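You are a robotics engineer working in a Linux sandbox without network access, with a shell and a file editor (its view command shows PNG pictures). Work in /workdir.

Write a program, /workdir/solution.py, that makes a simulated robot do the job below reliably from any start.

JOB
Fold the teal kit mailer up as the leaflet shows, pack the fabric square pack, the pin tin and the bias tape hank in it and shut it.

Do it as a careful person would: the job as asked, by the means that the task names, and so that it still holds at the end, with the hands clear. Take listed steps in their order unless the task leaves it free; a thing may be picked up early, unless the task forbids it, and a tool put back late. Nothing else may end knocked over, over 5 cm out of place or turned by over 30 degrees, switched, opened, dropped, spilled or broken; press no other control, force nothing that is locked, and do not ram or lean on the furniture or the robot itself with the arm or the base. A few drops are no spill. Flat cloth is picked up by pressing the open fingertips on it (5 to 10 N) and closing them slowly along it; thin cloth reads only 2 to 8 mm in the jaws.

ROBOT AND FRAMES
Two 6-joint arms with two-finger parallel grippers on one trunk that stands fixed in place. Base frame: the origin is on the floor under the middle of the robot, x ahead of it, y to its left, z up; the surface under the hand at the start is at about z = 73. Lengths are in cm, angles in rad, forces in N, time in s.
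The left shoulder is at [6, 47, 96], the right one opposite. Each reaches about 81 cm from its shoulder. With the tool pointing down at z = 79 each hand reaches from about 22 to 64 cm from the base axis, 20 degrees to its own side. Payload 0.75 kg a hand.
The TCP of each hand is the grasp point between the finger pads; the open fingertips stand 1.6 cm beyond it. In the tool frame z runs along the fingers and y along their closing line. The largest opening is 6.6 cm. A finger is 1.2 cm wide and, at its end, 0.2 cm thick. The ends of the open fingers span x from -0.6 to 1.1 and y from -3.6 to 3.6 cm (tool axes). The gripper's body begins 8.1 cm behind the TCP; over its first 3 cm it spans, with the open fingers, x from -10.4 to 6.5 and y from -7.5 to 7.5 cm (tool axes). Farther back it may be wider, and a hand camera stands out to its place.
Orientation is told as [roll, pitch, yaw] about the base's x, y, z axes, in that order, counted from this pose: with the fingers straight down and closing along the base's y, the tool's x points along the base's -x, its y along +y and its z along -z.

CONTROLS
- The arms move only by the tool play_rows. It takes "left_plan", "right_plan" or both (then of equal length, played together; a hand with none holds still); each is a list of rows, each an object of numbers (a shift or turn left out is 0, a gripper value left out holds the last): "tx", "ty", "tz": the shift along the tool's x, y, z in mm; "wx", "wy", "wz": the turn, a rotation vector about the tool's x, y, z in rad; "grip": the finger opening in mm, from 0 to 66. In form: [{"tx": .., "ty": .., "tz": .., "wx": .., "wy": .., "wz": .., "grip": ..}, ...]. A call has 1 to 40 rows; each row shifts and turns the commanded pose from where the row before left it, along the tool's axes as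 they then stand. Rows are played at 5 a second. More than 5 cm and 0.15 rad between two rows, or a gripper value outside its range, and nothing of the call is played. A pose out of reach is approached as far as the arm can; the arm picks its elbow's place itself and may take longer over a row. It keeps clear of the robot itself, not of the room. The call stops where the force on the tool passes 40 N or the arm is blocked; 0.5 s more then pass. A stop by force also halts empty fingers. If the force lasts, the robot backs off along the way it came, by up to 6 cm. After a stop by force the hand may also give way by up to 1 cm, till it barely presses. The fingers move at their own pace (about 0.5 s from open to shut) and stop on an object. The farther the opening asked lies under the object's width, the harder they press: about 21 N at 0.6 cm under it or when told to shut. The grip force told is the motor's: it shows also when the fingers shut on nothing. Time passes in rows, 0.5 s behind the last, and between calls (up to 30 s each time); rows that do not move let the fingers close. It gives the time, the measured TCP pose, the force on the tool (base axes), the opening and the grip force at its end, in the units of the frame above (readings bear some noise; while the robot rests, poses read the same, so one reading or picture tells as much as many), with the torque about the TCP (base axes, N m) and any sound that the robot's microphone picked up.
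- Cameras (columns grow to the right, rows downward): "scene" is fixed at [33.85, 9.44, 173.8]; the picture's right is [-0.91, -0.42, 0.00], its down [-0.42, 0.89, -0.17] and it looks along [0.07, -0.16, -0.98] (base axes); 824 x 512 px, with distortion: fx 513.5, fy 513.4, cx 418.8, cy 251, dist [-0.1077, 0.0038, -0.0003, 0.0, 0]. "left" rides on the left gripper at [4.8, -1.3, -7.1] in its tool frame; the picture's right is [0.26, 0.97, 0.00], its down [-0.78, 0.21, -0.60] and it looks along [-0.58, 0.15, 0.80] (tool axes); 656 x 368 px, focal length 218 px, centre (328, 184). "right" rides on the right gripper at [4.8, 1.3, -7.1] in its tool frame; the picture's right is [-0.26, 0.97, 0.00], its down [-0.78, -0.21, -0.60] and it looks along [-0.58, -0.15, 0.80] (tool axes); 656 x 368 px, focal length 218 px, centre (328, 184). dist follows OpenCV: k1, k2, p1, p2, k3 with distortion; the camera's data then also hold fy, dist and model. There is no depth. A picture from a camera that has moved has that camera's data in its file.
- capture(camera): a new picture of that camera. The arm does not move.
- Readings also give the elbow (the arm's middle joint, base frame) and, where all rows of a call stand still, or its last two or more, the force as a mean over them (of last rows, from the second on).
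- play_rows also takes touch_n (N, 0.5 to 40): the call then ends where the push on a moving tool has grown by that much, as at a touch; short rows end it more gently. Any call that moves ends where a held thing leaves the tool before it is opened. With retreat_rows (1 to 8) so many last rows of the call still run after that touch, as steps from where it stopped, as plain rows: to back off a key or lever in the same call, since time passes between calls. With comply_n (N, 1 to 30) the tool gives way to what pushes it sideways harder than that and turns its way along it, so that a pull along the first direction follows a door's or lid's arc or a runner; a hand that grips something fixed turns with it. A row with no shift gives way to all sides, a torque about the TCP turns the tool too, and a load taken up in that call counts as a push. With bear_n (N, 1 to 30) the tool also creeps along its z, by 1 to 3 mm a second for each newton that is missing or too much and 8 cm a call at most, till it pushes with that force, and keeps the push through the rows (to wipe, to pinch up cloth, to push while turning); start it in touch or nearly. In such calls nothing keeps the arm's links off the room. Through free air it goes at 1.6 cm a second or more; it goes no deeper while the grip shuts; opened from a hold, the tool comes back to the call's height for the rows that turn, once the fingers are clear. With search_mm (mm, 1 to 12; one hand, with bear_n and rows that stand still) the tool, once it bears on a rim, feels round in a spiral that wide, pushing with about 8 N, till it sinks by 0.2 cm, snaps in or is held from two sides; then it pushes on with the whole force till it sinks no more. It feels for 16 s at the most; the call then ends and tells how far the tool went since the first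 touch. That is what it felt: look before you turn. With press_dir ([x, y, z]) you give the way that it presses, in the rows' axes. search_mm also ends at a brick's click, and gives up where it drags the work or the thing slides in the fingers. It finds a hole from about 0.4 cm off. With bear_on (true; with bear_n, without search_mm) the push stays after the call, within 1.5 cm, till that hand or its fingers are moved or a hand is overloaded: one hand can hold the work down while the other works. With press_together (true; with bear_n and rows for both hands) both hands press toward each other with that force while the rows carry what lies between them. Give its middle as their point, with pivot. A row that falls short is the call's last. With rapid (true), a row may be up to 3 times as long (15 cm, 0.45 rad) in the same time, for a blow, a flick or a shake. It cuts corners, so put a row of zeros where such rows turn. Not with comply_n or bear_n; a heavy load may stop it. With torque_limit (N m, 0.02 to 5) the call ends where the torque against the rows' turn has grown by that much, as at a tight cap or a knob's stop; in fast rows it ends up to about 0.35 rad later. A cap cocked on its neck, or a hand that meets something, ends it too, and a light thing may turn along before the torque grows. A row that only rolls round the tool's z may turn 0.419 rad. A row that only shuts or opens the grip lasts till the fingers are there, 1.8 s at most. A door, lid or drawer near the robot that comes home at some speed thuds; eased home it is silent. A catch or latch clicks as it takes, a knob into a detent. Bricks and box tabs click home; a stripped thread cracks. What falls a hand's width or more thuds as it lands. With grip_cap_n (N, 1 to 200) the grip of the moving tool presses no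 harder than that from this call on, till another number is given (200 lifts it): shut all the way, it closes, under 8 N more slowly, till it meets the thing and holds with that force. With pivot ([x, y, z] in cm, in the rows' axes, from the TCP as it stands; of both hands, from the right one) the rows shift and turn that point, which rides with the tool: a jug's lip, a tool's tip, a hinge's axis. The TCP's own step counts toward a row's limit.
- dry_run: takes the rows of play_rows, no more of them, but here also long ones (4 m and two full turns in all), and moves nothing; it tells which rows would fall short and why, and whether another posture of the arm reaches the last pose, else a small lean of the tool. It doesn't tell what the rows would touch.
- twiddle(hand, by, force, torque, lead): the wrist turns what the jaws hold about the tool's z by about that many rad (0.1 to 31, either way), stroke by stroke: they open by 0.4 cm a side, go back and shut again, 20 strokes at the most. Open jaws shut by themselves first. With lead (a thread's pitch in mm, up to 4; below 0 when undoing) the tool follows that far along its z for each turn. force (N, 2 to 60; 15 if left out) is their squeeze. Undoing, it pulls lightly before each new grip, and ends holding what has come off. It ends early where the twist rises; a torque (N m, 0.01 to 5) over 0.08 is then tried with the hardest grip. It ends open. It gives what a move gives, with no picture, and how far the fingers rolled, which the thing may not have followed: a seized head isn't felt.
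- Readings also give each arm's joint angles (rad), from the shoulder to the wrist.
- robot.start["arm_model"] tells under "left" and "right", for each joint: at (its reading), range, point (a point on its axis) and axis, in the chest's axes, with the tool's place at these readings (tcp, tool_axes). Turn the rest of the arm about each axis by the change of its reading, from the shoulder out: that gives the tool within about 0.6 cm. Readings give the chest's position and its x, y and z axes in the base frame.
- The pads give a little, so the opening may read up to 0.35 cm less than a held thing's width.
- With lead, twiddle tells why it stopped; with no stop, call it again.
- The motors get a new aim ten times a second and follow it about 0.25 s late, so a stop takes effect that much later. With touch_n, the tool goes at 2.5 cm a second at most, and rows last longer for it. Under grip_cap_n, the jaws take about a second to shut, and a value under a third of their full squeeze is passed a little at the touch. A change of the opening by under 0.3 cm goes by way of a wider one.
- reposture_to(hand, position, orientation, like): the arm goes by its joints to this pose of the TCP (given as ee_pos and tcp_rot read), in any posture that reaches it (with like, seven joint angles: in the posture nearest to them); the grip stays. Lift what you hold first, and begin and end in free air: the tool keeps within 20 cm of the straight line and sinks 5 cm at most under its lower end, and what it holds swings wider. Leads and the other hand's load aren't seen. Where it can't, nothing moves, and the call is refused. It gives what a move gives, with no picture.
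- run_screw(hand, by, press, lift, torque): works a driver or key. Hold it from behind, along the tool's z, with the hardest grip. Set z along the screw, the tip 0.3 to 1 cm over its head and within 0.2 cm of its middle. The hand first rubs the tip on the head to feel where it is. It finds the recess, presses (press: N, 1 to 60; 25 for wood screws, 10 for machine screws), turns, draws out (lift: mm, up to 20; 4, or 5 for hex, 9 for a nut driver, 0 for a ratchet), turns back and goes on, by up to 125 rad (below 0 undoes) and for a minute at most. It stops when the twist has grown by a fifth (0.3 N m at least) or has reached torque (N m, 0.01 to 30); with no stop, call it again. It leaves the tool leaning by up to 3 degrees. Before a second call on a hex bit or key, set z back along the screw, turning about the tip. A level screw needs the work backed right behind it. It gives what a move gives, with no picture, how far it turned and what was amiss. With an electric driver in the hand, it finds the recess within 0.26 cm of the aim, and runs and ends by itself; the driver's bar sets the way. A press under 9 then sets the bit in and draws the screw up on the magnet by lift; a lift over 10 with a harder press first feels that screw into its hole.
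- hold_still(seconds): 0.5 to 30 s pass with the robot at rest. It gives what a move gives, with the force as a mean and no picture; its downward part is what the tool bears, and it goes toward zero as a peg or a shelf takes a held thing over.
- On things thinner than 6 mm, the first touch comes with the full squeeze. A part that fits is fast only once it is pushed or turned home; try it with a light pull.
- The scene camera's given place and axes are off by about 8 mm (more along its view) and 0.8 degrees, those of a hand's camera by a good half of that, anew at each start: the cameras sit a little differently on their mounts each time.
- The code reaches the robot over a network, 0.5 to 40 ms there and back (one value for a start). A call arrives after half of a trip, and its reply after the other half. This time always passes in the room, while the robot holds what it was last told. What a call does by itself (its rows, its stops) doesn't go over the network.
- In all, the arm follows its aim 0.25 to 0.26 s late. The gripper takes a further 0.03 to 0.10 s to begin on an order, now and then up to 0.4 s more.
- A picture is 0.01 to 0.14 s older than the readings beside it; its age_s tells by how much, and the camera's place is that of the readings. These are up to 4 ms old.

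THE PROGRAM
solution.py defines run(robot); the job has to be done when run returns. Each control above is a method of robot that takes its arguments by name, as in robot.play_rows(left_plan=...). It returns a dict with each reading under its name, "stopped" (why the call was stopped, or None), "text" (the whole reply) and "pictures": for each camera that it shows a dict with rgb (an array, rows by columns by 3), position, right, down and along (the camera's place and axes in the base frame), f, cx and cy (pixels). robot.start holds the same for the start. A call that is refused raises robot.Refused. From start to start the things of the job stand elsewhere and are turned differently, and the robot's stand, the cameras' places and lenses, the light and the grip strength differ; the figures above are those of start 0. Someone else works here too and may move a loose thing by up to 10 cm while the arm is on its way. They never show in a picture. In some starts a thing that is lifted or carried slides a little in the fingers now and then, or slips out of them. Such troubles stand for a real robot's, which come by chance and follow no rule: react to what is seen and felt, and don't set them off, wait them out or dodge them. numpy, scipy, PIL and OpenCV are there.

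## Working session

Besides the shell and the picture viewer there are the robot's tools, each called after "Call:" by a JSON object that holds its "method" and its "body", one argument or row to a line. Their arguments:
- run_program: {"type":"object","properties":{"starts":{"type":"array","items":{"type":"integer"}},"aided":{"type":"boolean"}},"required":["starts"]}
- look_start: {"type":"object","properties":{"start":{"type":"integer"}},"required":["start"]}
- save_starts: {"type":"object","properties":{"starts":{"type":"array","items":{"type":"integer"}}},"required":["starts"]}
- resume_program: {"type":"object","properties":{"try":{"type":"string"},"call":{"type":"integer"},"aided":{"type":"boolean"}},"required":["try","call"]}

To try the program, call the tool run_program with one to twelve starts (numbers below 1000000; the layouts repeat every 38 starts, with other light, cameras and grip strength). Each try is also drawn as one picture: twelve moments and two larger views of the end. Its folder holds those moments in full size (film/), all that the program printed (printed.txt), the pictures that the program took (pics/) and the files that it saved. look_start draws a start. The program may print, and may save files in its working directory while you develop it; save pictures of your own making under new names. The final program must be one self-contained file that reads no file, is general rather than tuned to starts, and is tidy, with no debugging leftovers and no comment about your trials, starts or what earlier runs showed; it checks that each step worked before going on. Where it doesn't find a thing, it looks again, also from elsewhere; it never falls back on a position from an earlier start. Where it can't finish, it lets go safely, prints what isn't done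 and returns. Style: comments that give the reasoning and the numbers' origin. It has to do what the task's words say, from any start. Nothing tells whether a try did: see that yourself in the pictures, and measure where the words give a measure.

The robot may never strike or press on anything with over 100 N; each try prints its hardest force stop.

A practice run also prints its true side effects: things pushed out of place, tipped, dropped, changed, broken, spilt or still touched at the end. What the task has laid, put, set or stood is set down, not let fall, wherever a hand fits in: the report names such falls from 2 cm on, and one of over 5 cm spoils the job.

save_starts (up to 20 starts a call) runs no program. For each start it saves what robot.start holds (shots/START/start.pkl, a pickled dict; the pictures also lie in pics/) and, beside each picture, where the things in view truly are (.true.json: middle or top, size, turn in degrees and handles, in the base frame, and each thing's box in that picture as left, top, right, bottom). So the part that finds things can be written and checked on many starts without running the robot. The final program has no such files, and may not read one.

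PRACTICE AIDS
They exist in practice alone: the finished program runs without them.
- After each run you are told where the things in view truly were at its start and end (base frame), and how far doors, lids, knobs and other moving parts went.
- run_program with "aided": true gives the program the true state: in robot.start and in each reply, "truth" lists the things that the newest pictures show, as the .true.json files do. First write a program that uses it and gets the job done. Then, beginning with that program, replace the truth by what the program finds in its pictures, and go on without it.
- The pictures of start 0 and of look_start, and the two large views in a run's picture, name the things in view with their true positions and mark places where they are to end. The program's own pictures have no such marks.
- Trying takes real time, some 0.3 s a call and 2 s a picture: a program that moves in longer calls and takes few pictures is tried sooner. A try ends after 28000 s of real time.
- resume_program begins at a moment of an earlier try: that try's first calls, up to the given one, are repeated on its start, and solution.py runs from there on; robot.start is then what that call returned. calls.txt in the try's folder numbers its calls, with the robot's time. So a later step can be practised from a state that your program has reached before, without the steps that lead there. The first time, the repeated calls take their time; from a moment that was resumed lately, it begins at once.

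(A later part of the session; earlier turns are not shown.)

```bash
cd /workdir; cat src/c_vision.py src/d_arms.py
```

```text
# ---------------------------------------------------------------- seeing

class View:
    """One picture with its camera's data, white-balanced on the table."""

    def __init__(self, name, reply):
        self.name, self.data = name, reply['pictures'][name]
        self.eye = np.array(self.data['position'], float)
        axes = np.stack([self.data[k] for k in ('right', 'down', 'along')], 1)
        self.axes = Rotation.from_matrix(axes).as_matrix()
        self.joints = read_joints(name, reply) if name in SIDES else None
        rgb = self.data['rgb'].astype(np.float32)
        # The table is the largest thing that is bright in all three colours. It is cream, not grey.
        dimmest = rgb.min(2)
        table = (dimmest >= np.percentile(dimmest, 80)) & (dimmest <= np.percentile(dimmest, 95))
        self.rgb = rgb / np.maximum(np.median(rgb[table], 0), 60) * np.float32([1, .97, .88])
        red, green = cv2.GaussianBlur(self.rgb, (0, 0), .6).transpose(2, 0, 1)[:2]
        self.teal = (green - red) / (green + red + .15)  # about 0.3 on the card, under 0.05 elsewhere
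        self.red = red

    def pixels(self, pose, points):
        """Pixel coordinates and depth of points, seen from the pose (axes, eye)."""
        local = (points - pose[1]) @ pose[0]
        depth = local[..., 2]
        x, y = (local[..., k] / np.maximum(depth, .5) for k in (0, 1))
        data = self.data
        if 'dist' in data:
            k1, k2, p1, p2, k3 = data['dist']
            r2 = np.minimum(x * x + y * y, 1.5)
            radial = 1 + k1 * r2 + k2 * r2 ** 2 + k3 * r2 ** 3
            x, y = (x * radial + 2 * p1 * x * y + p2 * (r2 + 2 * x * x),
                    y * radial + 2 * p2 * x * y + p1 * (r2 + 2 * y * y))
        return np.stack([data['cx'] + data['f'] * x, data['cy'] + data.get('fy', data['f']) * y], -1) - .5, depth

    def sample(self, image, pixels, outside=0.):
        return map_coordinates(image, [pixels[..., 1], pixels[..., 0]], order=1, cval=outside)

    def votes(self):
        """1 on card, -1 on anything else that is bright, 0 on the dark robot, which may hide either."""
        return np.where(self.teal > .15, 1, np.where(self.red > .45, -1, 0)).astype(np.float32)

    def find_edges(self, pixels, normals, reach):
        """Along each normal, the offset (px) of the sharpest step from teal to something lighter."""
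        steps = np.arange(-np.ceil(reach.max()) - 2, np.ceil(reach.max()) + 2.1, .5)
        lines = pixels[:, None] + steps[None, :, None] * normals[:, None]
        teal, red = self.sample(self.teal, lines, np.nan), self.sample(self.red, lines, np.nan)
        lighter = (red[:, 8:] > red[:, :-8] + .05) & (red[:, 8:] > .36)  # the fingers are darker than 0.36
        drop = np.where(lighter & (teal[:, :-8] > .15), teal[:, :-8] - teal[:, 8:], 0)
        drop *= np.clip(1.2 - .5 * (steps[4:-4] / reach[:, None]) ** 2, 0, 1) * (np.abs(steps[4:-4]) <= reach[:, None])
        best, rows = drop.argmax(1), np.arange(len(pixels))
        # Blur mixes colours linearly, so the edge lies where green minus red is at half height.
        window = self.sample(self.rgb[..., 1] - self.rgb[..., 0], lines[rows[:, None], best[:, None] + np.arange(9)])
        share = np.clip((window - window[:, -1:]) / np.maximum(window[:, :1] - window[:, -1:], 1e-3), 0, 1)
        return steps[best] + .5 * (share.sum(1) - .5), drop[rows, best] > .13


class Tracker:
    """Kalman filter over all that the pictures of the mailer tell.

    The motors' readings are off by a constant angle in each joint, which puts the fingertips
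    up to 1 cm from where they are read, and the cameras sit askew. The blank's outline is known,
    so each picture of it corrects these errors along with its own pose and crease angles.
    Lengths are in cm and angles in degrees.
    """
    JOINTS = {'right': slice(0, 6), 'left': slice(6, 12)}
    MOUNT = {'right': slice(12, 18), 'left': slice(18, 24), 'scene': slice(24, 30)}
    JITTER = slice(30, 36)  # what one picture's camera pose has beyond the model
    POSE = slice(36, 42)    # x, y, z, roll, pitch, yaw of the mailer
    CREASES = 42            # then one angle for each panel

    def __init__(self):
        hand_mount, scene_mount = [.3] * 3 + [.3] * 3, [.8] * 3 + [1.2] * 3
        spread = [1.6] * 12 + hand_mount * 2 + scene_mount + [0] * 6 + [0, 0, .01, .02, .02, 0] + [.1] * len(PANELS)
        self.cov = np.diag(np.square(spread)) + 1e-8 * np.eye(len(spread))
        self.state = np.zeros(len(spread))
        self.state[self.POSE] = 33, -15, TABLE_Z, 0, 0, 0
        self.samples = edge_samples()

    def offsets(self, side):
        return np.radians(self.state[self.JOINTS[side]])

    def frame(self, state=None):
        pose = (self.state if state is None else state)[self.POSE]
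        return pose[:3].copy(), turn(Z, pose[5]) @ turn(Y, pose[4]) @ turn(X, pose[3])

    def pose(self):
        return self.state[self.POSE][[0, 1, 5]]

    def angle(self, name):
        return self.state[self.CREASES + INDEX[name]]

    def angles(self):
        return self.state[self.CREASES:].copy()

    def doubt(self, name):
        return np.sqrt(self.cov.diagonal()[self.CREASES + INDEX[name]])

    def placed(self, state=None):
        state = self.state if state is None else state
        return place_panels(*self.frame(state), state[self.CREASES:])

    def reset(self, i, value, spread):
        self.state[i] = value
        self.cov[i, :] = self.cov[:, i] = 0
        self.cov[i, i] = spread ** 2

    def expect(self, name, angle, spread):
        self.reset(self.CREASES + INDEX[name], angle, spread)

    def loosen(self, shift, yaw):
        """The mailer may have slid."""
        for i, spread in zip((0, 1, 5), (shift, shift, yaw)):
            self.cov[self.POSE.start + i, self.POSE.start + i] += spread ** 2

    def camera(self, view, state=None):
        """The camera's true axes and place, and the axes of the joints that carry it."""
        state = self.state if state is None else state
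        axes, eye, joints = view.axes, view.eye, None
        if view.name in SIDES:
            tcp, tool = forward(view.name, view.joints)[:2]
            true_tcp, true_tool, *joints = forward(view.name, view.joints + np.radians(state[self.JOINTS[view.name]]))
            axes, eye = true_tool @ tool.T @ axes, true_tcp + true_tool @ tool.T @ (eye - tcp)
        error = state[self.MOUNT[view.name]] + state[self.JITTER]
        return axes @ spin(np.radians(error[:3])), eye + axes @ error[3:], joints

    def visible_edges(self, view, state):
        """The samples at which the picture should show teal ending: panel, flat point, flat way outward."""
        axes, eye, _ = self.camera(view, state)
        placed = self.placed(state)
        owner, flat, normal, cut = self.samples
        rotation, shift = placed[0][owner], placed[1][owner]
        sight = flat - np.einsum('nji,nj->ni', rotation, eye - shift)
        distance = np.linalg.norm(sight, axis=1)
        sight /= distance[:, None]
        along = np.cross(Z, normal)
        across = np.cross(along, sight)
        across /= np.linalg.norm(across, axis=1)[:, None] + 1e-9
        across *= np.where((across * normal).sum(1) < 0, -1, 1)[:, None]
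        # Only the card's faces are teal, its cut edges are brown. A crease is rounded.
        flat = flat + CARD / 2 * np.where(cut[:, None], -np.sign(sight[:, 2:]) * Z, across)
        points = np.einsum('nij,nj->ni', rotation, flat) + shift
        outward = np.einsum('nij,nj->ni', rotation, across)
        hits = cast_rays(placed, eye, points, .15)
        hits[owner, np.arange(len(owner))] = np.inf
        hidden = hits.min(0) < 1 - .5 / distance
        pixel = distance / view.data['f']
        clear = np.isinf(cast_rays(placed, eye, points + outward * (.2 + 2 * pixel)[:, None], .1).min(0))
        brown = cut & (-(sight * normal).sum(1) * CARD > 2.2 * pixel)
        broad = ~cut | (np.abs(sight[:, 2]) > .12)
        pixels, depth = view.pixels((axes, eye), points)
        inside = (depth > 3) & (pixels > 4).all(1) & (pixels < np.array(view.teal.shape[::-1]) - 5).all(1)
        keep = inside & ~hidden & (clear | brown) & broad & (np.abs((sight * along).sum(1)) < .95)
        return owner[keep], flat[keep], across[keep], along[keep]

    def predict(self, view, state, owner, flat, across, along):
        """Pixels and picture normals of edge samples, and how the state moves them along those normals."""
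        axes, eye, joints = self.camera(view, state)
        rotations, shifts = self.placed(state)
        points, across, along = (np.einsum('nij,nj->ni', rotations[owner], k) for k in (flat, across, along))
        points = points + shifts[owner]
        pixels = view.pixels((axes, eye), points)[0]
        slope = np.stack([view.pixels((axes, eye), points + .01 * k)[0] - pixels for k in (X, Y, Z)], 2) / .01
        normals = np.einsum('nij,nj->ni', slope, along)[:, ::-1] * [1, -1]
        normals /= np.linalg.norm(normals, axis=1)[:, None]
        normals *= np.sign(np.einsum('ni,nij,nj->n', normals, slope, across))[:, None]
        pull = np.einsum('ni,nij->nj', normals, slope)
        moment = np.cross(points, pull)

        def swing(pivots, directions):
            return np.radians(moment @ directions.T - pull @ np.cross(directions, pivots).T)

        jacobian = np.zeros((len(points), len(state)))
        jacobian[:, self.MOUNT[view.name]] = jacobian[:, self.JITTER] = -np.hstack([swing(eye, axes.T), pull @ axes])
        if joints:
            jacobian[:, self.JOINTS[view.name]] = -swing(*joints)
        jacobian[:, self.POSE] = np.hstack([pull, swing(shifts[0], rotations[0].T)])
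        pivots = np.einsum('nij,nj->ni', rotations, [p.hinge for p in PANELS]) + shifts
        directions = np.einsum('nij,nj->ni', rotations, [p.axis for p in PANELS])
        jacobian[:, self.CREASES:] = swing(pivots, directions) * CARRIED_BY[owner]
        return pixels, normals, jacobian

    def update(self, view):
        """Fit the state to the picture's edges. Returns how many fit, and their share of those found."""
        for i, spread in zip(range(self.JITTER.start, self.JITTER.stop), [.12] * 3 + [.04] * 3):
            self.reset(i, 0, spread)
        state, cov, information = self.state.copy(), self.cov, np.linalg.inv(self.cov)
        fitting = found = np.zeros(0, bool)
        for widest in (40, 25, 15, 9, 5, 3, 3):
            edges = self.visible_edges(view, state)
            if len(edges[0]) < 20:
                return 0, 0.
            pixels, normals, jacobian = self.predict(view, state, *edges)
            reach = np.minimum(3 + 2.5 * np.sqrt((jacobian @ self.cov * jacobian).sum(1)), widest)
            offset, found = view.find_edges(pixels, normals, reach)
            target = pixels + offset[:, None] * normals
            for _ in range(3):
                pixels, normals, jacobian = self.predict(view, state, *edges)
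                miss = ((target - pixels) * normals).sum(1)
                # Neighbouring samples share their errors, so each counts as a third of a measurement.
                noise = np.hypot(reach / 5, .03 * np.linalg.norm(jacobian[:, self.POSE][:, :3], axis=1))
                weight = found / (1 + (miss / noise) ** 2) / (3 * noise ** 2)
                cov = np.linalg.inv(information + jacobian.T @ (weight[:, None] * jacobian))
                state = state + cov @ (jacobian.T @ (weight * miss) + information @ (self.state - state))
            fitting = found & (np.abs(miss) < 1.5 * noise)
        share = fitting.sum() / max(found.sum(), 1)
        if fitting.sum() >= 20 and share > .6:
            self.state, self.cov = state, cov
            self.state[self.JITTER] = 0
        return fitting.sum(), share

    def touch(self, side, joints, at, height):
        """A tool point is known to rest at this height over the table."""
        tcp, tool, points, axes = forward(side, joints + self.offsets(side))
        point, jacobian = tcp + tool @ at, np.zeros(len(self.state))
        jacobian[self.JOINTS[side]] = np.radians(np.cross(axes, point - points)[:, 2])
        miss, variance = TABLE_Z + height - point[2], jacobian @ self.cov @ jacobian + .06 ** 2
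        if abs(miss) < .5:  # farther off, it is not there that the finger has stopped
            gain = self.cov @ jacobian / variance
            self.state, self.cov = self.state + gain * miss, self.cov - np.outer(gain, gain) * variance

    def outlines(self, state):
        return [panel.corners @ rotation.T + shift for panel, rotation, shift in zip(PANELS, *self.placed(state))]

    def search_pose(self, view, yaws):
        """Find the mailer anywhere on the table by its silhouette in a picture from above."""
        cell, low, size = .5, vec(-10, -85), (260, 260)
        axes, eye, _ = self.camera(view)
        grid = np.dstack([low + cell * np.indices(size).transpose(1, 2, 0), np.full(size, TABLE_Z)])
        votes = view.sample(view.votes(), view.pixels((axes, eye), grid)[0])
        best = (-np.inf,)
        for yaw in yaws:
            state = self.state.copy()
            state[self.POSE.start + 5] = yaw
            shadows = [(eye + (c - eye) * (eye[2] - TABLE_Z) / (eye[2] - c[:, 2:]))[:, :2] for c in self.outlines(state)]
            corner, far = np.vstack(shadows).min(0), np.vstack(shadows).max(0)
            shape = np.zeros(((far - corner) / cell + 2).astype(int), np.float32)
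            for shadow in shadows:
                cv2.fillConvexPoly(shape, ((shadow - corner)[:, ::-1] / cell * 16).astype(np.int32), 1, shift=4)
            scores = cv2.matchTemplate(votes, shape, cv2.TM_CCORR)
            place = low + cell * np.array(np.unravel_index(scores.argmax(), scores.shape))
            best = max(best, (scores.max(), scores.max() / shape.sum(), *(self.pose()[:2] + place - corner), yaw))
        for i, value, spread in zip((0, 1, 5), best[2:], (2., 2., 4.)):
            self.reset(self.POSE.start + i, value, spread)
        return best[1]

    def agreement(self, view, state=None):
        """Pixels of card less pixels of table within the silhouette that the state gives."""
        state = self.state if state is None else state
        pose = self.camera(view, state)[:2]
        shape = np.zeros(view.teal.shape, np.uint8)
        for corners in self.outlines(state):
            pixels, depth = view.pixels(pose, corners)
            if depth.min() > 1:
                cv2.fillConvexPoly(shape, (pixels * 16).astype(np.int32), 1, shift=4)
        return view.votes()[shape > 0]


# ---------------------------------------------------------------- moving

TIP = vec(.4, 0, 1.48)  # the middle between the fingertips' ends, as the hand cameras and touches show it
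OPEN, SHUT = 6.6, 0.

# The soft joints, fitted to readings of free moves: how far each sags (rad) under a unit of the
# arm's own weight, its friction's dead band (rad), and how far it gives (rad per N cm).
SAG = vec(0, 8.4, 5.7, 28.6, 15.9, 25.7) / 1000
DEAD_BAND, DEAD_BAND_PER_SAG = vec(4.5, 0, 8.1, 3, 3.2, 7) / 1000, vec(0, .66, .15, 0, 0, 0)
GIVE = vec(5.5, 4.6, 4.6, 18, 15, 40) / 1e5


class Unfinished(Exception):
    """A step has failed for good."""


@dataclass
class Way:
    """A waypoint in the mailer's frame for the tool point `at`. Axes and grip (cm) left out stay as they are."""
    point: tuple
    axes: np.ndarray = None
    grip: float = None
    at: tuple = tuple(TIP)
    push: tuple = (0, 0, 0)                    # the force (N) that the point is to exert there
    folds: dict = field(default_factory=dict)  # crease angles that will have changed by then
    touching: tuple = ()                       # panels that may lie against the working finger
    slack: float = 30.                         # by how many degrees the planner may readily turn the hand
    loose: bool = False                        # whether it may also shift the point

    def __post_init__(self):
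        self.point, self.at, self.push = vec(*self.point), vec(*self.at), vec(*self.push)

    def but(self, **changes):
        return replace(self, **changes)


class Arm:
    """Turns true tool poses into rows, making up for reading errors, sag and friction."""

    def __init__(self, side, reading, tracker):
        self.side, self.tracker = side, tracker
        self.read = self.goal = read_joints(side, reading)  # where the joints are, and are meant to be
        self.lag, self.push, self.grip = np.zeros(6), np.zeros(3), OPEN
        self.aim = self.goal - self.sag(self.goal)          # what the controller is believed to be told

    def pose(self, joints=None):
        """True TCP and tool axes at these readings (by default the ones meant)."""
        return forward(self.side, (self.goal if joints is None else joints) + self.tracker.offsets(self.side))[:2]

    def sag(self, joints):
        _, tool, points, axes = forward(self.side, joints)
        levers = (np.outer([1.81, 1.81, 0, 0, 0, 0], points[2] - points[1])
                  + np.outer([1.28, 1.28, 1.28, 0, 0, 0], points[3] - points[2]) + tool @ vec(-1.5, 0, 10))
        return SAG * (axes * np.cross(levers, -Z)).sum(1) / 30

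    def expand(self, ways, frame, step):
        """Even steps through the waypoints: TCP, axes, grip and push, in the base frame."""
        origin, basis = frame
        (tcp, axes), push, grip, steps = self.pose(), self.push, self.grip, []
        for way in ways:
            start, end = tcp + axes @ way.at, origin + basis @ way.point
            twist = np.zeros(3) if way.axes is None else rotvec_of(axes.T @ basis @ way.axes)
            grip = grip if way.grip is None else way.grip
            count = int(np.ceil(max(.5, np.linalg.norm(end - start) / step - .05, np.linalg.norm(twist) / .115,
                                    np.linalg.norm(basis @ way.push - push) / 4)))
            for share in np.arange(1, count + 1) / count:
                now = axes @ spin(share * twist)
                steps.append((start + share * (end - start) - now @ way.at, now, grip,
                              push + share * (basis @ way.push - push)))
            tcp, axes, _, push = steps[-1]
        return steps

    def row(self, tcp, axes, grip, push):
        offsets = self.tracker.offsets(self.side)
        goal = inverse(self.side, tcp, axes, self.goal + offsets) - offsets
        sag = self.sag(goal)
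        band = DEAD_BAND + DEAD_BAND_PER_SAG * np.abs(sag)
        # A joint trails by its dead band. At a reversal the command crosses that band six times as fast as
        # the joint is to move, so it neither dwells there nor jumps back and forth.
        _, _, points, joint_axes = forward(self.side, goal)
        levers = GIVE[:, None] * np.cross(joint_axes, tcp + axes @ TIP - points)
        lag = np.clip(self.lag - 6 * (goal - self.goal + levers @ (push - self.push)), -band, band)
        give = levers @ push
        aim = goal - sag - lag + give
        (old, old_axes), (new, new_axes) = forward(self.side, self.aim)[:2], forward(self.side, aim)[:2]
        shift, twist = old_axes.T @ (new - old) * 10, rotvec_of(old_axes.T @ new_axes)
        excess = max(np.linalg.norm(shift) / 49, np.linalg.norm(twist) / .148)
        if excess > 1:  # over the limits of a row: the next one makes up for the rest
            shift, twist = shift / excess, twist / excess
            aim = inverse(self.side, old + old_axes @ shift / 10, old_axes @ spin(twist), aim)
        self.goal, self.aim, self.lag, self.push, self.grip = goal, aim, lag, push, grip
        return dict(zip(('tx', 'ty', 'tz', 'wx', 'wy', 'wz', 'grip'), map(float, (*shift, *twist, grip * 10))))

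    def relax(self):
        """Mean to be just where the arm is, pushing nowhere, with every joint in the middle of its dead band."""
        self.goal, self.lag, self.push = self.read, np.zeros(6), np.zeros(3)

    def error(self, at=TIP):
        """Where the tool point is, less where it is meant to be."""
        (tcp, axes), (goal, goal_axes) = self.pose(self.read), self.pose()
        return tcp + axes @ at - goal - goal_axes @ at
```

```bash
cd /workdir; cat src/e_plan.py src/f_rig.py
```

```text
# ---------------------------------------------------------------- keeping clear

def hand_spheres(side, grip):
    """The hand as spheres in its tool frame: x, y, z, radius, the room that each is to keep, and its finger.
    The sizes are those of the gripper's outline in the pictures."""
    spheres = []
    for sign in (1, -1):
        for depth in (.5, 1.5, 2.6, 4, 5.6, 7.5):
            radius, half_width = .1 + .2 * min(depth, 6.5), .5 + .34 * min(depth, 6.5)
            spheres += [(TIP[0] + k * (half_width - radius), sign * (grip / 2 + radius), TIP[2] - depth,
                         radius, .3, sign) for k in (-1, 0, 1)]
    spheres += [(x, y, -8.9, 1.8, 1.2, 0) for x in (-1.2, 1.6) for y in (-6, -3, 0, 3, 6)]  # the fingers' rail
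    spheres += [(4.7, -1.3 * SIDES[side], -8.2, 2, 1, 0),                                     # the camera
                (-8.5, 0, -11.8, 3.3, 1, 0), (-4.5, 0, -12.3, 1.9, 1, 0)]                    # the empty mount
    spheres += [(0, 0, z, 3.4, 1, 0) for z in (-13, -17, -21)]                               # the wrist
    return np.array(spheres)


def arm_spheres(side, tcp, axes, grip):
    """The hand's and the forearm's spheres in the base frame, and the joint angles."""
    joints = inverse(side, tcp, axes)
    elbow, wrist = forward(side, joints)[2][2:4]
    hand = hand_spheres(side, grip)
    hand[:, :3] = tcp + hand[:, :3] @ axes.T
    return np.vstack([hand, [(*(wrist + k * (elbow - wrist)), 3.5, 1, 0) for k in (.2, .4, .6)]]), joints


class Block:
    """An upright box that the hands and the mailer keep clear of."""

    def __init__(self, middle, half, yaw=0.):
        self.middle, self.half, self.axes = vec(*middle), vec(*half), turn(Z, yaw)

    def distance(self, points):
        beyond = np.abs((points - self.middle) @ self.axes) - self.half
        return np.linalg.norm(np.maximum(beyond, 0), axis=-1) + np.minimum(beyond.max(-1), 0)


PLATE = Block((0, 0, 81), (18, 60, 2))  # the board that carries the arms
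RIM_NORMALS = np.array([np.resize(p.normals, (10, 3)) for p in PANELS])
RIM_OFFSETS = np.array([np.resize((p.corners * p.normals).sum(1), 10) for p in PANELS])


def panel_distances(placed, points):
    """From each panel to each point."""
    flat = (points - placed[1][:, None]) @ placed[0]
    beyond = (RIM_NORMALS @ flat.transpose(0, 2, 1) - RIM_OFFSETS[..., None]).max(1)
    return np.hypot(np.maximum(beyond, 0), flat[..., 2] - CARD / 2) - CARD / 2


class Planner:
    """Turns the hand at each waypoint, and shifts the loose ones, till it is clear of everything and in reach."""

    def __init__(self, side, frame, angles, blocks, other=None):
        self.side, self.frame, self.angles, self.blocks, self.other = side, frame, angles, blocks, other

    def misfit(self, way, placed, change):
        """By how much each sphere (cm) and each joint (0.1 rad) lacks room."""
        origin, basis = self.frame
        axes = basis @ spin(change[:3]) @ way.axes
        tcp = origin + basis @ (way.point + 10 * change[3:]) - axes @ way.at
        spheres, joints = arm_spheres(self.side, tcp, axes, way.grip)
        centres, (radius, room, finger) = spheres[:, :3], spheres[:, 3:].T
        distances = np.min([panel_distances(state, centres) for state in placed], 0)
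        working = (finger != 0) & (finger * way.at[1] >= 0)
        distances[np.ix_([INDEX[name] for name in way.touching], working)] = np.inf
        nearest = np.min([distances.min(0), centres[:, 2] - TABLE_Z, *(b.distance(centres) for b in self.blocks)], 0)
        if self.other is not None:
            apart = cdist(centres, self.other[:, :3]) - self.other[:, 3] - 1
            nearest = np.minimum(nearest, apart.min(1))
        lack = (radius + room - nearest) * (way.loose or np.linalg.norm(centres - tcp - axes @ way.at, axis=1) > 1)
        stretch = np.linalg.norm(tcp - HAND * axes[:, 2] - shoulder(self.side)) - LONGEST_SPAN
        limits = 10 * (JOINT_RESERVE - np.minimum(joints - JOINT_LOW, JOINT_HIGH - joints))
        return np.maximum(np.r_[lack, limits, stretch], 0)

    def refine(self, ways, sweep=(), rounds=12):
        """Damped Gauss-Newton over all waypoints. Returns the new ones and the lack that remains.
        sweep lists more states of the creases that all of them must be clear of."""
        swept = [place_panels(*self.frame, with_folds(self.angles, folds)) for folds in sweep]
        placed = [[place_panels(*self.frame, with_folds(self.angles, way.folds))] + swept for way in ways]
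        count = len(ways)
        # Two penalties keep the change small and even: on itself and on its steps from one waypoint to the next.
        firmness = np.ravel([[30 / way.slack] * 3 + [1 if way.loose else 1e3] * 3 for way in ways])
        steps = np.kron(np.diff(np.eye(count), axis=0), np.diag([3.] * 3 + [1.] * 3))
        prior = np.diag(firmness ** 2) + steps.T @ steps

        def misfits(changes):
            return np.array([self.misfit(*k) for k in zip(ways, placed, changes.reshape(-1, 6))])

        changes, damping = np.zeros(6 * count), 3.
        lack = misfits(changes)
        for _ in range(rounds):
            normal, gradient = prior.copy(), prior @ changes
            for i in np.flatnonzero(lack.any(1)):
                part = slice(6 * i, 6 * i + (6 if ways[i].loose else 3))
                slopes = np.array([self.misfit(ways[i], placed[i], changes[6 * i:6 * i + 6] + nudge) - lack[i]
                                   for nudge in .003 * np.eye(6)[:part.stop - part.start]]) / .003
                normal[part, part] += slopes @ slopes.T
                gradient[part] += slopes @ lack[i]
            for _ in range(4):
                tried = changes - np.linalg.solve(normal + damping * np.eye(len(normal)), gradient)
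                tried_lack = misfits(tried)
                gain = (lack ** 2).sum() + changes @ prior @ changes - (tried_lack ** 2).sum() - tried @ prior @ tried
                damping *= .5 if gain > 0 else 5
                if gain > 0:
                    changes, lack = tried, tried_lack
                    break
            if gain < .003:
                break
        return [way.but(point=way.point + 10 * change[3:], axes=spin(change[:3]) @ way.axes)
                for way, change in zip(ways, changes.reshape(-1, 6))], lack


def with_folds(angles, folds):
    angles = angles.copy()
    for name, angle in folds.items():
        angles[INDEX[name]] = angle
    return angles


class Rig:
    """Both arms and the cameras. Waypoints are in the mailer's frame as last seen."""

    def __init__(self, robot):
        self.robot, self.reply, self.tracker = robot, robot.start, Tracker()
        self.arms = {side: Arm(side, robot.start, self.tracker) for side in SIDES}
        self.blocks, self.lack, self.clicks = [PLATE], None, 0

    chunk = 40

    def take(self, reply):
        self.reply = reply
        self.clicks += sum(line.count('click') for line in reply['text'].splitlines() if 'heard' in line)
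        for side, arm in self.arms.items():
            arm.read = read_joints(side, reply)
        return reply

    def play(self, paths, step=3., free=False, frame=None, **options):
        """Move the hands along their waypoints together. Returns whether they got through.
        free says that they end in free air, where any miss is an error of the believed aim."""
        frame = frame or self.tracker.frame()
        steps = {side: self.arms[side].expand(ways, frame, step) for side, ways in paths.items()}
        done, count = 0, max(map(len, steps.values()))
        while done < count:
            plans = {side + '_plan': [self.arms[side].row(*todo[min(k, len(todo) - 1)])
                                      for k in range(done, min(count, done + 40))] for side, todo in steps.items()}
            reply = self.take(self.robot.play_rows(**plans, **options))
            short = [side for side in paths if f'{side} hand out of reach' in reply['text']]
            for side in SIDES if reply['stopped'] else short:  # the controller starts anew from where the arm is
                self.arms[side].aim = self.arms[side].read
            if reply['stopped'] and 'left the tool' in reply['stopped']:
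                # A panel that slides between the fingers sets this off. Go on, and let a holding hand press again.
                done += max(1, int(re.search(r'stopped in row (\d+)', reply['text'] + 'stopped in row 1')[1]) - 1)
                count = max(count, done + 1)
                steps = {**{side: [(*arm.pose(), arm.grip, arm.push)] for side, arm in self.arms.items()}, **steps}
            elif reply['stopped'] or short:
                for side in SIDES if reply['stopped'] else short:
                    self.arms[side].relax()
                return False
            else:
                done += 40
        if free:
            for arm in (self.arms[side] for side in paths):
                far = np.linalg.norm(arm.error()) > .6
                arm.aim = arm.aim + (1 if far else .6) * (arm.read - arm.goal)
        return True

    def move(self, side, *ways, **options):
        return self.play({side: ways}, **options)

    def swing(self, side, way, frame=None):
        """Waypoints straight to way that turn the wrist's joints evenly, clear of their limits and of a flip."""
        arm, (origin, basis) = self.arms[side], frame or self.tracker.frame()
        tcp, axes = arm.pose()
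        start, goal_axes = basis.T @ (tcp + axes @ way.at - origin), basis @ way.axes
        first = inverse(side, tcp, axes)
        last = inverse(side, origin + basis @ way.point - goal_axes @ way.at, goal_axes)
        count = int(np.ceil(max(.1, np.abs(last - first)[3:].max()) / .45))
        return [Way(start + share * (way.point - start), basis.T @ forward(side, first + share * (last - first))[1],
                    way.grip, way.at) for share in np.arange(1, count + 1) / count]

    def travel(self, side, way, *after, frame=None):
        return self.move(side, *self.swing(side, way, frame), *after, frame=frame, free=True)

    def joints(self, side, way):
        origin, basis = self.tracker.frame()
        return inverse(side, origin + basis @ (way.point - way.axes @ way.at), basis @ way.axes)

    def spheres(self, side, ways=None):
        """The room that an arm takes up now, or all along these waypoints."""
        if ways is None:
            return arm_spheres(side, *self.arms[side].pose(), self.arms[side].grip)[0]
        origin, basis = self.tracker.frame()
        return np.vstack([arm_spheres(side, origin + basis @ (way.point - way.axes @ way.at), basis @ way.axes,
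                                      way.grip)[0] for way in ways])

    def plan(self, side, ways, other=None, sweep=()):
        """These waypoints, made clear of the room, the mailer and the spheres of the other arm."""
        planner = Planner(side, self.tracker.frame(), self.tracker.angles(), self.blocks, other)
        ways, self.lack = planner.refine(ways, sweep)
        return ways

    def reach(self, side, way, *after, make_room=True):
        """Go to a waypoint through free air: up and back, over the walls, and down along the fingers."""
        if make_room and not self.arms[OTHER[side]].push.any():
            self.park(OTHER[side])
        arm, (start, axes) = self.arms[side], self.where(side, way.at, meant=True)
        first, last, basis = inverse(side, *arm.pose()), self.joints(side, way), self.tracker.frame()[1]
        length = np.linalg.norm(way.point - start) + 6 * np.abs(last - first)[3:].max()
        corners = [start, start + min(length / 4, 6) * unit(Z - axes[:, 2]),
                   way.point + min(length / 4, 6) * unit(Z - way.axes[:, 2]), way.point]
        ways = []
        for share in np.linspace(0, 1, 4 + int(length / 3))[1:]:
            # Turning the wrist's joints evenly keeps them clear of their limits and of a flip.
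            turned = np.clip((share - .12) / .76, 0, 1)
            ways.append(Way([np.interp(share, (0, .2, .8, 1), k) for k in zip(*corners)],
                            basis.T @ forward(side, first + turned * (last - first))[1],
                            arm.grip if share < .3 else way.grip, way.at, loose=True))
        ends = [ways[0].but(point=start, axes=axes, loose=False, slack=.1), way.but(slack=.1)]
        ways = self.plan(side, [ends[0], *ways[:-1], ends[1]], self.spheres(OTHER[side]))
        return self.move(side, *ways[1:], *after, free=True)

    def park(self, side):
        """Out of the other arm's way and of the scene camera's view of the mailer."""
        (origin, basis), place = self.tracker.frame(), vec(30, 40 * SIDES[side], 96)
        if np.linalg.norm(self.arms[side].pose()[0] - place) > 4:
            self.reach(side, Way(basis.T @ (place - origin), basis.T @ attitude(), OPEN), make_room=False)

    def where(self, side, at=TIP, meant=False):
        """A tool point and the tool's axes in the mailer's frame."""
        arm, (origin, basis) = self.arms[side], self.tracker.frame()
        tcp, axes = arm.pose(arm.goal if meant else arm.read)
        return basis.T @ (tcp + axes @ at - origin), basis.T @ axes

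    def width(self, side):
        return self.reply[side + '_grip_width']

    def view(self, camera):
        return View(camera, {**self.reply, **self.robot.capture(camera=camera)})

    def look(self, camera):
        return self.tracker.update(self.view(camera))
```

```bash
cd /workdir; cat src/g_fold.py src/w_tmp.py src/x_dev.py exp/common.py
```

```text
# ---------------------------------------------------------------- fingers on panels

WIDE = 6.2  # an opening that leaves the fingers room to give either way


def finger(sign, grip):
    """The end of one finger's pad; with sign 0, the middle between both."""
    return TIP + Y * sign * grip / 2


def tip_drop(axes):
    """How far the lowest corner of a fingertip, 1.2 by 0.2 cm, lies under its middle."""
    return .55 * abs(axes[2, 0]) + .2 * abs(axes[2, 1])


def rest_after(peak):
    """Where a crease comes to rest after being bent to this angle, as measured on ears and walls."""
    return max(0., .6 * (peak - 16.5))


def between(first, last, step):
    return np.linspace(first, last, 2 + int(abs(last - first) / step))


def spot(rig, name, flat, folds={}):
    """A point of a panel and the panel's axes in the mailer's frame, with some creases changed."""
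    rotations, shifts = place_panels(np.zeros(3), np.eye(3), with_folds(rig.tracker.angles(), folds))
    return rotations[INDEX[name]] @ vec(*flat) + shifts[INDEX[name]], rotations[INDEX[name]]


def drawn_back(way, distance):
    return way.but(point=way.point - distance * way.axes[:, 2], push=(0, 0, 0))


def graze(rig, way, name, flat, gap=0.):
    """The waypoint whose working finger, with its tip over this point of a panel, lies against its outer face."""
    point, axes = spot(rig, name, (*flat, 0), way.folds)
    depth = np.arange(0, 6.6, .1)[:, None]
    outline = np.vstack([np.hstack([k * (.55 + .34 * depth), sign * (.2 + .4 * depth), -depth])
                         for k in (1, -1) for sign in ((np.sign(way.at[1]), 0) if way.at[1] else (1, -1))])
    outline = outline @ way.axes.T @ axes
    over = ((outline + (*flat, 0)) @ RIM_NORMALS[INDEX[name]].T - RIM_OFFSETS[INDEX[name]]).max(1) < 0
    aside = unit(axes[:, 2] - (axes[:, 2] @ way.axes[:, 2]) * way.axes[:, 2])
    return way.but(point=point - outline[over | (np.tile(depth[:, 0], 4) == 0), 2].max() * axes[:, 2] - gap * aside)


def push_ways(rig, side, name, table, driven=None, grip=SHUT, sign=0):
    """A fingertip goes behind a panel, takes it round to a peak angle and lets it come back: two lists of waypoints.
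    Each row of the table gives an angle of the driven crease, the point of the panel, and the hand's attitude."""
    driven, table = driven or name, np.array(table, float)
    start, peak = rig.tracker.angle(driven), table[-1, 0]
    rest = max(start, rest_after(peak))
    out = [(start, 1.), *((angle, 0.) for angle in between(start, peak, 12))]
    steps = [*out, *((angle, 0.) for angle in between(peak, rest, 20)[1:]), (rest, 1.)]
    rows = [[np.interp(angle, table[:, 0], column) for column in table.T[1:]] for angle, _ in steps]
    ways = [Way((0, 0, 0), attitude(*row[2:]), grip, finger(sign, grip), folds={driven: angle}, touching=(name,))
            for (angle, _), row in zip(steps, rows)]
    for planned in (False, True):
        ways = rig.plan(side, ways, rig.spheres(OTHER[side])) if planned else ways
        ways = [graze(rig, way, name, row[:2], gap) for way, row, (_, gap) in zip(ways, rows, steps)]
    return [drawn_back(ways[0], 4), *ways[:len(out)]], [*ways[len(out):], drawn_back(ways[-1], 5)]


def bend(rig, side, out, back, seconds):
    """Card creeps: a crease that is held at its peak for a while springs back less."""
    rig.reach(side, out[0])
    for first in range(1, len(out), rig.chunk):
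        rig.move(side, *out[first:first + rig.chunk], step=1.2)
    rig.take(rig.robot.hold_still(seconds=seconds))
    rig.move(side, *back, step=1.2, free=True)


def let_go(rig, side, grip=None, distance=3.):
    point, axes = rig.where(side, meant=True)
    rig.move(side, Way(point), *[Way(point, grip=grip)] * 3, Way(point - distance * axes[:, 2]), step=1.2, free=True)


def lift(rig, side, name, along, upright, width, tilt=52):
    """Raise a panel that lies flat or nearly so. One fingertip presses just behind the crease, the other finger
    closes on the panel's cut edge, and the hand tilts about the crease. Friction takes the edge along."""
    panel, start = PANELS[INDEX[name]], rig.tracker.angle(name)
    ajar = start > 10
    setback = min(.4, (OPEN - width * cosd(start)) / 2 - .05)
    span = width * cosd(start) + setback + .15 * ajar
    # On a flat panel the outer tip must reach down to the table; an edge that is ajar stands higher on its pad.
    level = 0. if ajar else -np.degrees(CARD / span)
    point = panel.hinge + along * np.abs(panel.axis) - setback * panel.outward + (CARD / 2 + tip_drop(upright)) * Z
    inner, opening = -np.sign(upright[:, 1] @ panel.outward), min(OPEN, span + .5)
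    down = Way(point, turn(panel.axis, level) @ upright, opening, finger(inner, opening))
    rig.reach(side, drawn_back(down, 2 + width * sind(start)), drawn_back(down, .8))
    rig.look(side)
    rig.move(side, drawn_back(down, .5), free=True)
    rig.move(side, down, down.but(push=-16 * Z), step=.4)
    for cap in (9, 12, 15):  # the tips' own friction may stall the jaws short of the edge
        rig.move(side, *[down.but(push=-16 * Z, grip=SHUT)] * 5, grip_cap_n=cap + 3 * ajar)
        if rig.width(side) < span + .1:
            break
    at = finger(inner, rig.width(side))
    pivot = rig.where(side, at, meant=True)[0]
    back = rest_after(start + tilt) - start + 5
    rig.move(side, *[Way(pivot, turn(panel.axis, angle) @ upright, SHUT, at, -16 * Z)
                     for angle in (*between(level, tilt, 5), *between(tilt, back, 10))], grip_cap_n=9 + 3 * ajar)
    end = Way(pivot, grip=OPEN, at=finger(inner, OPEN), axes=turn(panel.axis, back) @ upright)
    rig.move(side, drawn_back(end, .3), drawn_back(end, .3), drawn_back(end, 5), grip_cap_n=200, free=True)


def moved_with(rig, way, pose):
    """Where a waypoint gets to, in the mailer's present frame, if it rides with the mailer to this pose."""
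    origin, basis = rig.tracker.frame()
    rotation = basis.T @ turn(Z, pose[2])
    return way.but(point=basis.T @ (vec(*pose[:2], origin[2]) - origin) + rotation @ way.point, axes=rotation @ way.axes)


def carry(rig, side, pose, press):
    """Slide the mailer to a pose by a hand that has hold of it. It slips a little, so look and go on."""
    for _ in range(4):
        start = rig.tracker.pose()
        way = Way(*rig.where(side, meant=True), push=-press * Z)
        rig.move(side, *[moved_with(rig, way, start + share * (pose - start)) for share in np.linspace(0, 1, 7)[1:]], step=1)
        rig.tracker.state[Tracker.POSE.start + np.array([0, 1, 5])] = start + .85 * (pose - start)
        rig.tracker.loosen(.3 + .15 * np.linalg.norm((pose - start)[:2]), 2 + .3 * abs(pose - start)[2])
        rig.look('scene')
        if np.all(np.abs(rig.tracker.pose() - pose) < (.5, .5, 2.5)):
            break


def drag(rig, pose):
    """The pads grip the card better than the table does, so two fingertips on the base take the blank along."""
    way = Way((0, -3, CARD), attitude(0, 0, 0), WIDE)
    rig.reach('right', drawn_back(way, 1))
    rig.move('right', way, way.but(push=-10 * Z), step=.5)
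    carry(rig, 'right', vec(*pose), 10)
    let_go(rig, 'right')


def hold_down(rig, u, v, grip):
    """Two left fingertips press the blank on the table."""
    axes = attitude(90, 0, 31)
    way = Way((u, v, CARD + tip_drop(axes)), axes, grip)
    rig.reach('left', drawn_back(way, 5), drawn_back(way, 1))
    rig.move('left', way, way.but(push=-18 * Z), step=.5)


def wall_grip(side):
    s = SIDES[side]
    return Way((-5.65, 3 * s, 3.6), attitude(-90 * s, 0, 30 * s), SHUT, push=-8 * Z, folds={'front': 90}, touching=('front',))


def hold_wall(rig, side):
    """Pinch the front wall from above. That holds the mailer down and still, and keeps the wall upright."""
    way = wall_grip(side)
    fork = way.but(point=way.point - 2.5 * cosd(rig.tracker.angle('front')) * X, grip=4., push=(0, 0, 0))
    rig.reach(side, drawn_back(fork, 5.5))
    rig.move(side, fork, *[way.but(grip=grip, push=(0, 0, 0)) for grip in (2.5, 1.2, SHUT, SHUT)], way, step=1.2)


def on_wing(rig, side, back, wing, slant, grip=SHUT, out=3.3, below=0., lid=0.):
    """The hand along a wing, with the end of its rear finger so far out from the wing's crease and below its middle plane."""
    s = SIDES[side]
    point, axes = spot(rig, f'{side} wing', (16.8 + out / 2, s * (8.2 + out), CARD / 2 - below),
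                       {'back': back, 'lid': lid, f'{side} wing': wing})
    return Way(point, axes @ turn(Z, -s * slant) @ attitude(180, 0, 90 * s), grip, finger(-s, grip))


def swing_lid(rig, peak, seconds):
    """The back wall has no free edge, so the right hand pinches the raised wing and takes wall and lid up as one."""
    start, wing = rig.tracker.angle('back'), rig.tracker.angle('right wing')
    way = partial(on_wing, rig, 'right', slant=10 if start < 15 else 30)

    def carried(back):  # level with the table the hand must lean down to the wing, and past upright up to it
        return way(back, np.interp(back, (0, 70, 135), (35, 15, -5)))

    if start < 15:
        flat, wing = way(0, 35, grip=OPEN), 35
        rig.reach('right', flat.but(point=(18.5, -16, 3)))
        rig.move('right', *(flat.but(point=(18.5, v, .35)) for v in (-15, -11.6)),
                 *(way(1, wing, grip=grip, below=.25 * grip) for grip in (5, 3.5, 2, 1)), step=1)
    else:
        rig.reach('right', way(start, wing, grip=4, out=8, below=2))
        rig.move('right', *(way(start, wing, grip=grip, below=grip / 2) for grip in (4, 2)), step=1.2)
    rest = rest_after(peak) + 5
    rig.move('right', *[way(start + 1, wing)] * 3)
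    rig.move('right', *map(carried, between(start + 5, peak, 7)), step=1.5)
    rig.take(rig.robot.hold_still(seconds=seconds))
    rig.move('right', *map(carried, between(peak, rest, 10)), step=2)
    rig.tracker.expect('back', rest, 6)
    let_go(rig, 'right', 4, 5)


def hold_lid(rig, side, upright=92):
    """Pinch wing and lid together and stand the back wall upright. That keeps the back ears low, under the rolls."""
    start, wing = rig.tracker.angle('back'), rig.tracker.angle(f'{side} wing')
    way, below = partial(on_wing, rig, side, slant=22), 2.5 - 2.5 * sind(wing)
    rig.reach(side, way(start, 0, grip=5, out=8, below=below))
    rig.move(side, way(start, 0, grip=5, out=-1, below=below), way(start, 0, grip=2.5, out=-1, below=below / 2),
             *(way(back, 0, out=-1) for back in (start, start, *between(start, upright, 6))), step=1.2)
    rig.move(side, way(upright, 0, out=-1).but(push=-8 * Z))
    rig.tracker.expect('back', upright - 4, 3)


def front_wall_ways(rig):
    return push_ways(rig, 'right', 'front', [(35, -10.9, -2.5, 90, 0, -10), (90, -10.3, -2.5, 90, -5, -10),
                                             (154, -10.3, -2.5, 90, -18, -10)], grip=3.6, sign=1)


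def ear_ways(rig, side, wall):
    s = SIDES[side]
    if wall == 'front':
        table = [(0, -9, 13, -90, -8, 35), (70, -9, 13, -70, -5, 35), (150, -9, 13, -35, 8, 35)]
    else:
        table = [(0, 6.7, 13.1, -90, 27, 35), (50, 6.7, 13.1, -70, 18, 35), (80, 7.5, 13.1, -55, 0, 38), (135, 7.7, 13.1, -55, -22, 35)]
    return push_ways(rig, side, f'{side} {wall} ear', [(a, u, s * v, s * yaw, du, s * dv) for a, u, v, yaw, du, dv in table])


# ---------------------------------------------------------------- the rolled side walls

class Roll:
    """The side flap is a chain of three panels: outer wall, top strip and inner wall."""

    def __init__(self, rig, side):
        self.rig, self.side, self.s = rig, side, SIDES[side]
        self.names = tuple(f'{side} {part}' for part in ('outer', 'top', 'inner'))

    def angles(self):
        return [self.rig.tracker.angle(name) for name in self.names]

    def expect(self, angles, spread):
        for name, angle in zip(self.names, angles):
            self.rig.tracker.expect(name, angle, spread)

    def axes(self, lean):
        """Leaning outward. Near upright the hand slants forward, to keep its camera mount in front of the lid."""
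        return turn(X, -self.s * lean) @ turn(Y, np.interp(lean, (-3, 16), (-21, -7))) @ attitude()

    def way(self, angles, distance, lean, grip, sign=0, height=0.):
        """A fingertip at this distance down the inner wall and this height off its middle plane."""
        folds = dict(zip(self.names, angles))
        point = spot(self.rig, self.names[2], (-.4, self.s * (16.4 + distance), CARD / 2 + height), folds)[0]
        return Way(point, self.axes(lean), grip, finger(sign, grip), folds=folds, touching=self.names)

    def raise_ways(self, peak=88):
        """Pinch the inner wall and carry the outer wall up by it."""
        outer, top, inner = self.angles()
        start, rest = max(38, outer + top + inner), rest_after(peak) + 5

        def pinched(angle, grip=SHUT, distance=3.6):
            total = max(start, np.interp(angle, (0, 50, 88), (38, 70, 86)))
            return self.way((angle, 0, total - angle), distance, 90 - total, grip)

        fork = self.way((outer, top, inner), 4, 90 - start, 3.4, self.s, -1.2)
        return ([drawn_back(fork, 4), fork, *(pinched(outer + 3, grip) for grip in (2, 1, SHUT, SHUT)),
                 *map(pinched, between(outer + 8, peak, 10))],
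                [*map(pinched, between(peak, rest, 15)), *[pinched(rest, 3.)] * 2, pinched(rest, 3., 8.5)])

    def pressing(self, angles, distance, lean, press=0., gap=0.):
        """The back of the shut fingers on the inner wall's back."""
        way = graze(self.rig, self.way(angles, distance, lean, SHUT), self.names[2], (-.4, self.s * (16.4 + distance)), gap)
        return way.but(push=press * vec(0, -.5 * self.s, -1))

    def crease_ways(self):
        """The strip's crease is still stiff. The fingers' backs lay the inner wall level and drag the strip over."""
        now = self.angles()
        out = [self.pressing(*row) for row in (
            (now, 1.7, 52, 0, 2), (now, 1.7, 52, 0, .3), ((68, 0, 27), 1.6, 56), ((87, 3, 40), 1.5, 60, 1),
            ((90, 15, 60), 1.5, 62, 2), ((90, 25, 72), 1.5, 62, 5), ((90, 55, 45), 1.5, 62, 10), ((90, 88, 12), 1.5, 62, 14))]
        return out, [self.pressing(*row) for row in (((88, 55, 40), 1.5, 62), ((70, 52, 35), 1.5, 56), ((50, 50, 30), 1.5, 52, 0, 2))]

    def fork(self, angles, distance, lean, along, room):
        """One fingertip on the inner wall's back, the other finger this far behind the outer wall."""
        way = graze(self.rig, self.way(angles, distance, lean, WIDE, -self.s), self.names[2], (along, self.s * (16.4 + distance)))
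        corners = [spot(self.rig, name, (0, self.s * v, CARD / 2), way.folds)[0]
                   for name, v in zip(self.names, (9.3, 15.65, 16.4))]
        profile = (np.vstack([np.linspace(*corners[:2], 60), corners[2]]) - way.point) * [0, 1, 1]
        widths = self.s * profile[profile @ way.axes[:, 2] < 0] @ way.axes[:, 1]
        grip = widths.max(initial=0) + CARD / 2 + room
        return way.but(grip=grip, at=finger(-self.s, grip))

    def close_ways(self):
        outer = self.angles()[0] + 6
        return [self.fork(*row) for row in (
            ((outer, 60, 100 - outer), 4, 50, -2.6, .7), ((72, 60, 42), 3.7, 40, -2.6, 0), ((90, 60, 42), 3.2, 27, -2.6, .1),
            ((90, 72, 55), 3, 16, -2.6, .1), ((90, 80, 72), 3.3, 6, -2.4, .1), ((90, 84, 76), 4.4, -2, -1.6, .1),
            ((90, 85, 80), 5.2, -5, -.9, .1))]

    def squeezed(self, lean=-5):
        """Both walls between the fingers, the inner fingertip low."""
        opening = 1.05 - 5.1 * sind(lean)
        return Way((-.9, self.s * (8.35 + opening / 2), 1.4), self.axes(lean), SHUT, folds=dict(zip(self.names, (90, 80, 100))), touching=self.names)

BASE = (np.zeros(3), np.eye(3))
def calibrate(rig):
    T = rig.tracker
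    v = View('scene', rig.robot.start); T.search_pose(v, np.arange(-45, 46, 3)); T.update(v)
    for h in ('right', 'left'): T.update(View(h, rig.robot.start))
    park = {h: Way((30, 40 * s if s < 0 else 30, 96), attitude(), OPEN) for h, s in SIDES.items()}
    rig.play({h: [w] for h, w in park.items()}, frame=BASE, free=True); rig.look('scene')
    c = T.frame()[0]
    for h, s in (('right', -1), ('left', 1)):
        for p, a in (((2, 12, 11), (0, 0, 35)), ((6, 10, 7), (70, 0, 10)), ((4, 14, 6), (-80, -10, 35)), ((3, 14, 6), (0, 15, 0))):
            R = attitude(a[0] * s, a[1], a[2] * s); q = c + vec(*p) * [1, s, 1]
            while joint_margin(h, q - R @ TIP, R) < .1 and np.linalg.norm((q - shoulder(h))[:2]) > 45: q = q + unit((shoulder(h) - q) * [1, 1, 0])
            rig.travel(h, Way(q, R), frame=BASE); rig.look(h)
        rig.travel(h, park[h], frame=BASE)
# ================= development only
import pickle, base64, zlib
np.set_printoptions(precision=2, suppress=True, linewidth=200)
def abbr(n): return ''.join(w[0] for w in n.split()).upper()
class Counter:
    def __init__(s, robot): s.r = robot; s.n = 0; s.start = robot.start; s.Refused = robot.Refused; s.log = []
    def __getattr__(s, k):
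        def f(**kw):
            s.n += 1; r = getattr(s.r, k)(**kw); return r
        return f
class Dev(Rig):
    verbose = strict = True
    def __init__(s, robot):
        super().__init__(Counter(robot)); s.last_tr = {}; s.views = []; s.saved = {}
        if CHECKPOINT:
            s.robot.n, s.tracker.state, s.tracker.cov, arms, extra = pickle.loads(zlib.decompress(base64.b64decode(CHECKPOINT)))
            for h in SIDES: s.arms[h].__dict__.update(arms[h])
            s.__dict__.update(extra)
    def take(s, r):
        return super().take(r)
    def mark(s, name=''):
        if name: print('==', name, 'call', s.robot.n)
        extra = {k: v for k, v in s.__dict__.items() if k not in ('robot', 'reply', 'tracker', 'arms', 'last_tr', 'views', 'saved', 'verbose', 'lack', 'blocks')}
        s.saved[s.robot.n] = base64.b64encode(zlib.compress(pickle.dumps((s.robot.n, s.tracker.state, s.tracker.cov, {h: {k: v for k, v in a.__dict__.items() if k != 'tracker'} for h, a in s.arms.items()}, extra)))).decode()
    def dump(s):
        pickle.dump(s.saved, open('marks.pkl', 'wb')); pickle.dump(s.views, open('views.pkl', 'wb'))
    def tr(s, r, full=False):
        o = ''
        for t in r.get('truth') or []:
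            n = t['name'].replace('teal kit mailer', '').strip()
            if 'now' in t:
                n = abbr(n.replace('lid wing', 'wing').replace('outer wall', 'outer').replace('inner wall', 'inner').replace('wall top', 'top').replace(' wall', ''))
                if abs(t['now'] - s.last_tr.get(n, 0)) > 1.5 or (full and abs(t['now']) > 1.5): o += f"{n}={t['now']:.0f} "; s.last_tr[n] = t['now']
            elif n == '':
                b = vec(*t['centre'], (t['yaw'] + 270) % 360 - 180, t['tilt'])
                if full or np.abs((b - s.last_tr.get('box', 0)) * [1, 1, 1, .15, .15]).max() > .16: o += f"|{b[0]:.1f} {b[1]:.1f} {b[2] - 73.1:.1f} y{b[3]:.0f} t{b[4]:.0f}| "; s.last_tr['box'] = b
        return o
    def play(s, paths, *a, **kw):
        ok = super().play(paths, *a, **kw); r = s.reply; B = s.tracker.frame()[1]
        notes = [l[:150] for l in r['text'].split('\n') if not any(k in l for k in ('ee_pos', 'tcp_rot', 'ft_force', 'moment', 'grip_w', 'finger_f', 'joint angles', 'joints allow', 'elbow:', 'chest', 'mean force', 'stops so far')) and not l.startswith('t: ')]
        if s.verbose or notes or not ok:
            for h, w in paths.items():
                at = w[-1].at; f = lambda v, n=1: ','.join(f'{k:.{n}f}' for k in v)
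                print(s.robot.n, h[0], f(s.where(h, at)[0]), 'e', f(B.T @ s.arms[h].error(at)), 'F', f(B.T @ vec(*r[h + '_ft_force']), 0), f"g{r[h + '_grip_width']:.2f}", *(['H', f(B.T @ vec(*r[OTHER[h] + '_ft_force']), 0)] if s.arms[OTHER[h]].push.any() else []), *notes, s.tr(r)); notes = []
        s.mark()
        if not ok and s.strict: raise Unfinished('short')
        return ok
    def plan(s, *a, **k):
        w = super().plan(*a, **k); report(s, w); return w
    def view(s, cam):
        s.reply = {**s.reply, **s.robot.capture(camera=cam)}; v = View(cam, s.reply); s.views.append((s.robot.n, cam, {k: x for k, x in v.data.items() if k != 'rgb'}, {k: x for k, x in s.reply.items() if k != 'pictures'}, s.tracker.state.copy(), s.tracker.cov.astype(np.float32))); return v
    def est(s): return ' '.join(f"{abbr(p.name)}={s.tracker.angle(p.name):.0f}" + (f"~{s.tracker.doubt(p.name):.0f}" if s.tracker.doubt(p.name) > 3 else '') for p in PANELS[1:] if abs(s.tracker.angle(p.name)) > 1.5)
    def look(s, cam, *a, **kw):
        r = super().look(cam, *a, **kw)
        if s.verbose: print(s.robot.n, 'look', cam[0], r[0], f'{r[1]:.2f}', s.tracker.pose().round(1), s.est(), '/', s.tr(s.reply, True))
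        s.mark(); return r
    def cheat(s):
        """hinge angles from the truth"""
        for p in PANELS[1:]:
            a = truth_angle(s, p.name)
            if a is not None and abs(a - s.tracker.angle(p.name)) > 2: s.tracker.expect(p.name, a, 2)
def run(robot):
    rig = Dev(robot)
    try: experiment(rig)
    except Unfinished as e: print('UNFINISHED', e)
    finally: rig.dump()
def truth_angle(rig, name):
    for t in rig.reply.get('truth') or []:
        if 'now' in t and t['name'].replace('teal kit mailer', '').strip().replace('lid wing', 'wing').replace('outer wall', 'outer').replace('inner wall', 'inner').replace('wall top', 'top').replace(' wall', '') == name: return t['now']

PARTS = ['f+'] * 18 + ['f-'] * 18 + ['rail'] * 10 + ['cam', 'mount', 'stalk'] + ['wrist'] * 3 + ['arm'] * 3 + ['j%d' % k for k in range(1, 7)] + ['span']
def report(rig, ways):
    L = rig.lack
    if L.max() > .6 and len(ways) > 1:
        o = {}
        for i, j in zip(*np.nonzero(L > .6)): o[PARTS[j]] = max(o.get(PARTS[j], (0,)), (L[i, j], i))
        print('   lack', *[f'{k}:{x:.1f}@{i}/{len(L)}' for k, (x, i) in o.items()])
def see(rig, shift=.4, yaw=2):
    rig.cheat(); rig.tracker.loosen(shift, yaw); rig.look('scene')
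def park(rig, side): rig.park(side)
```

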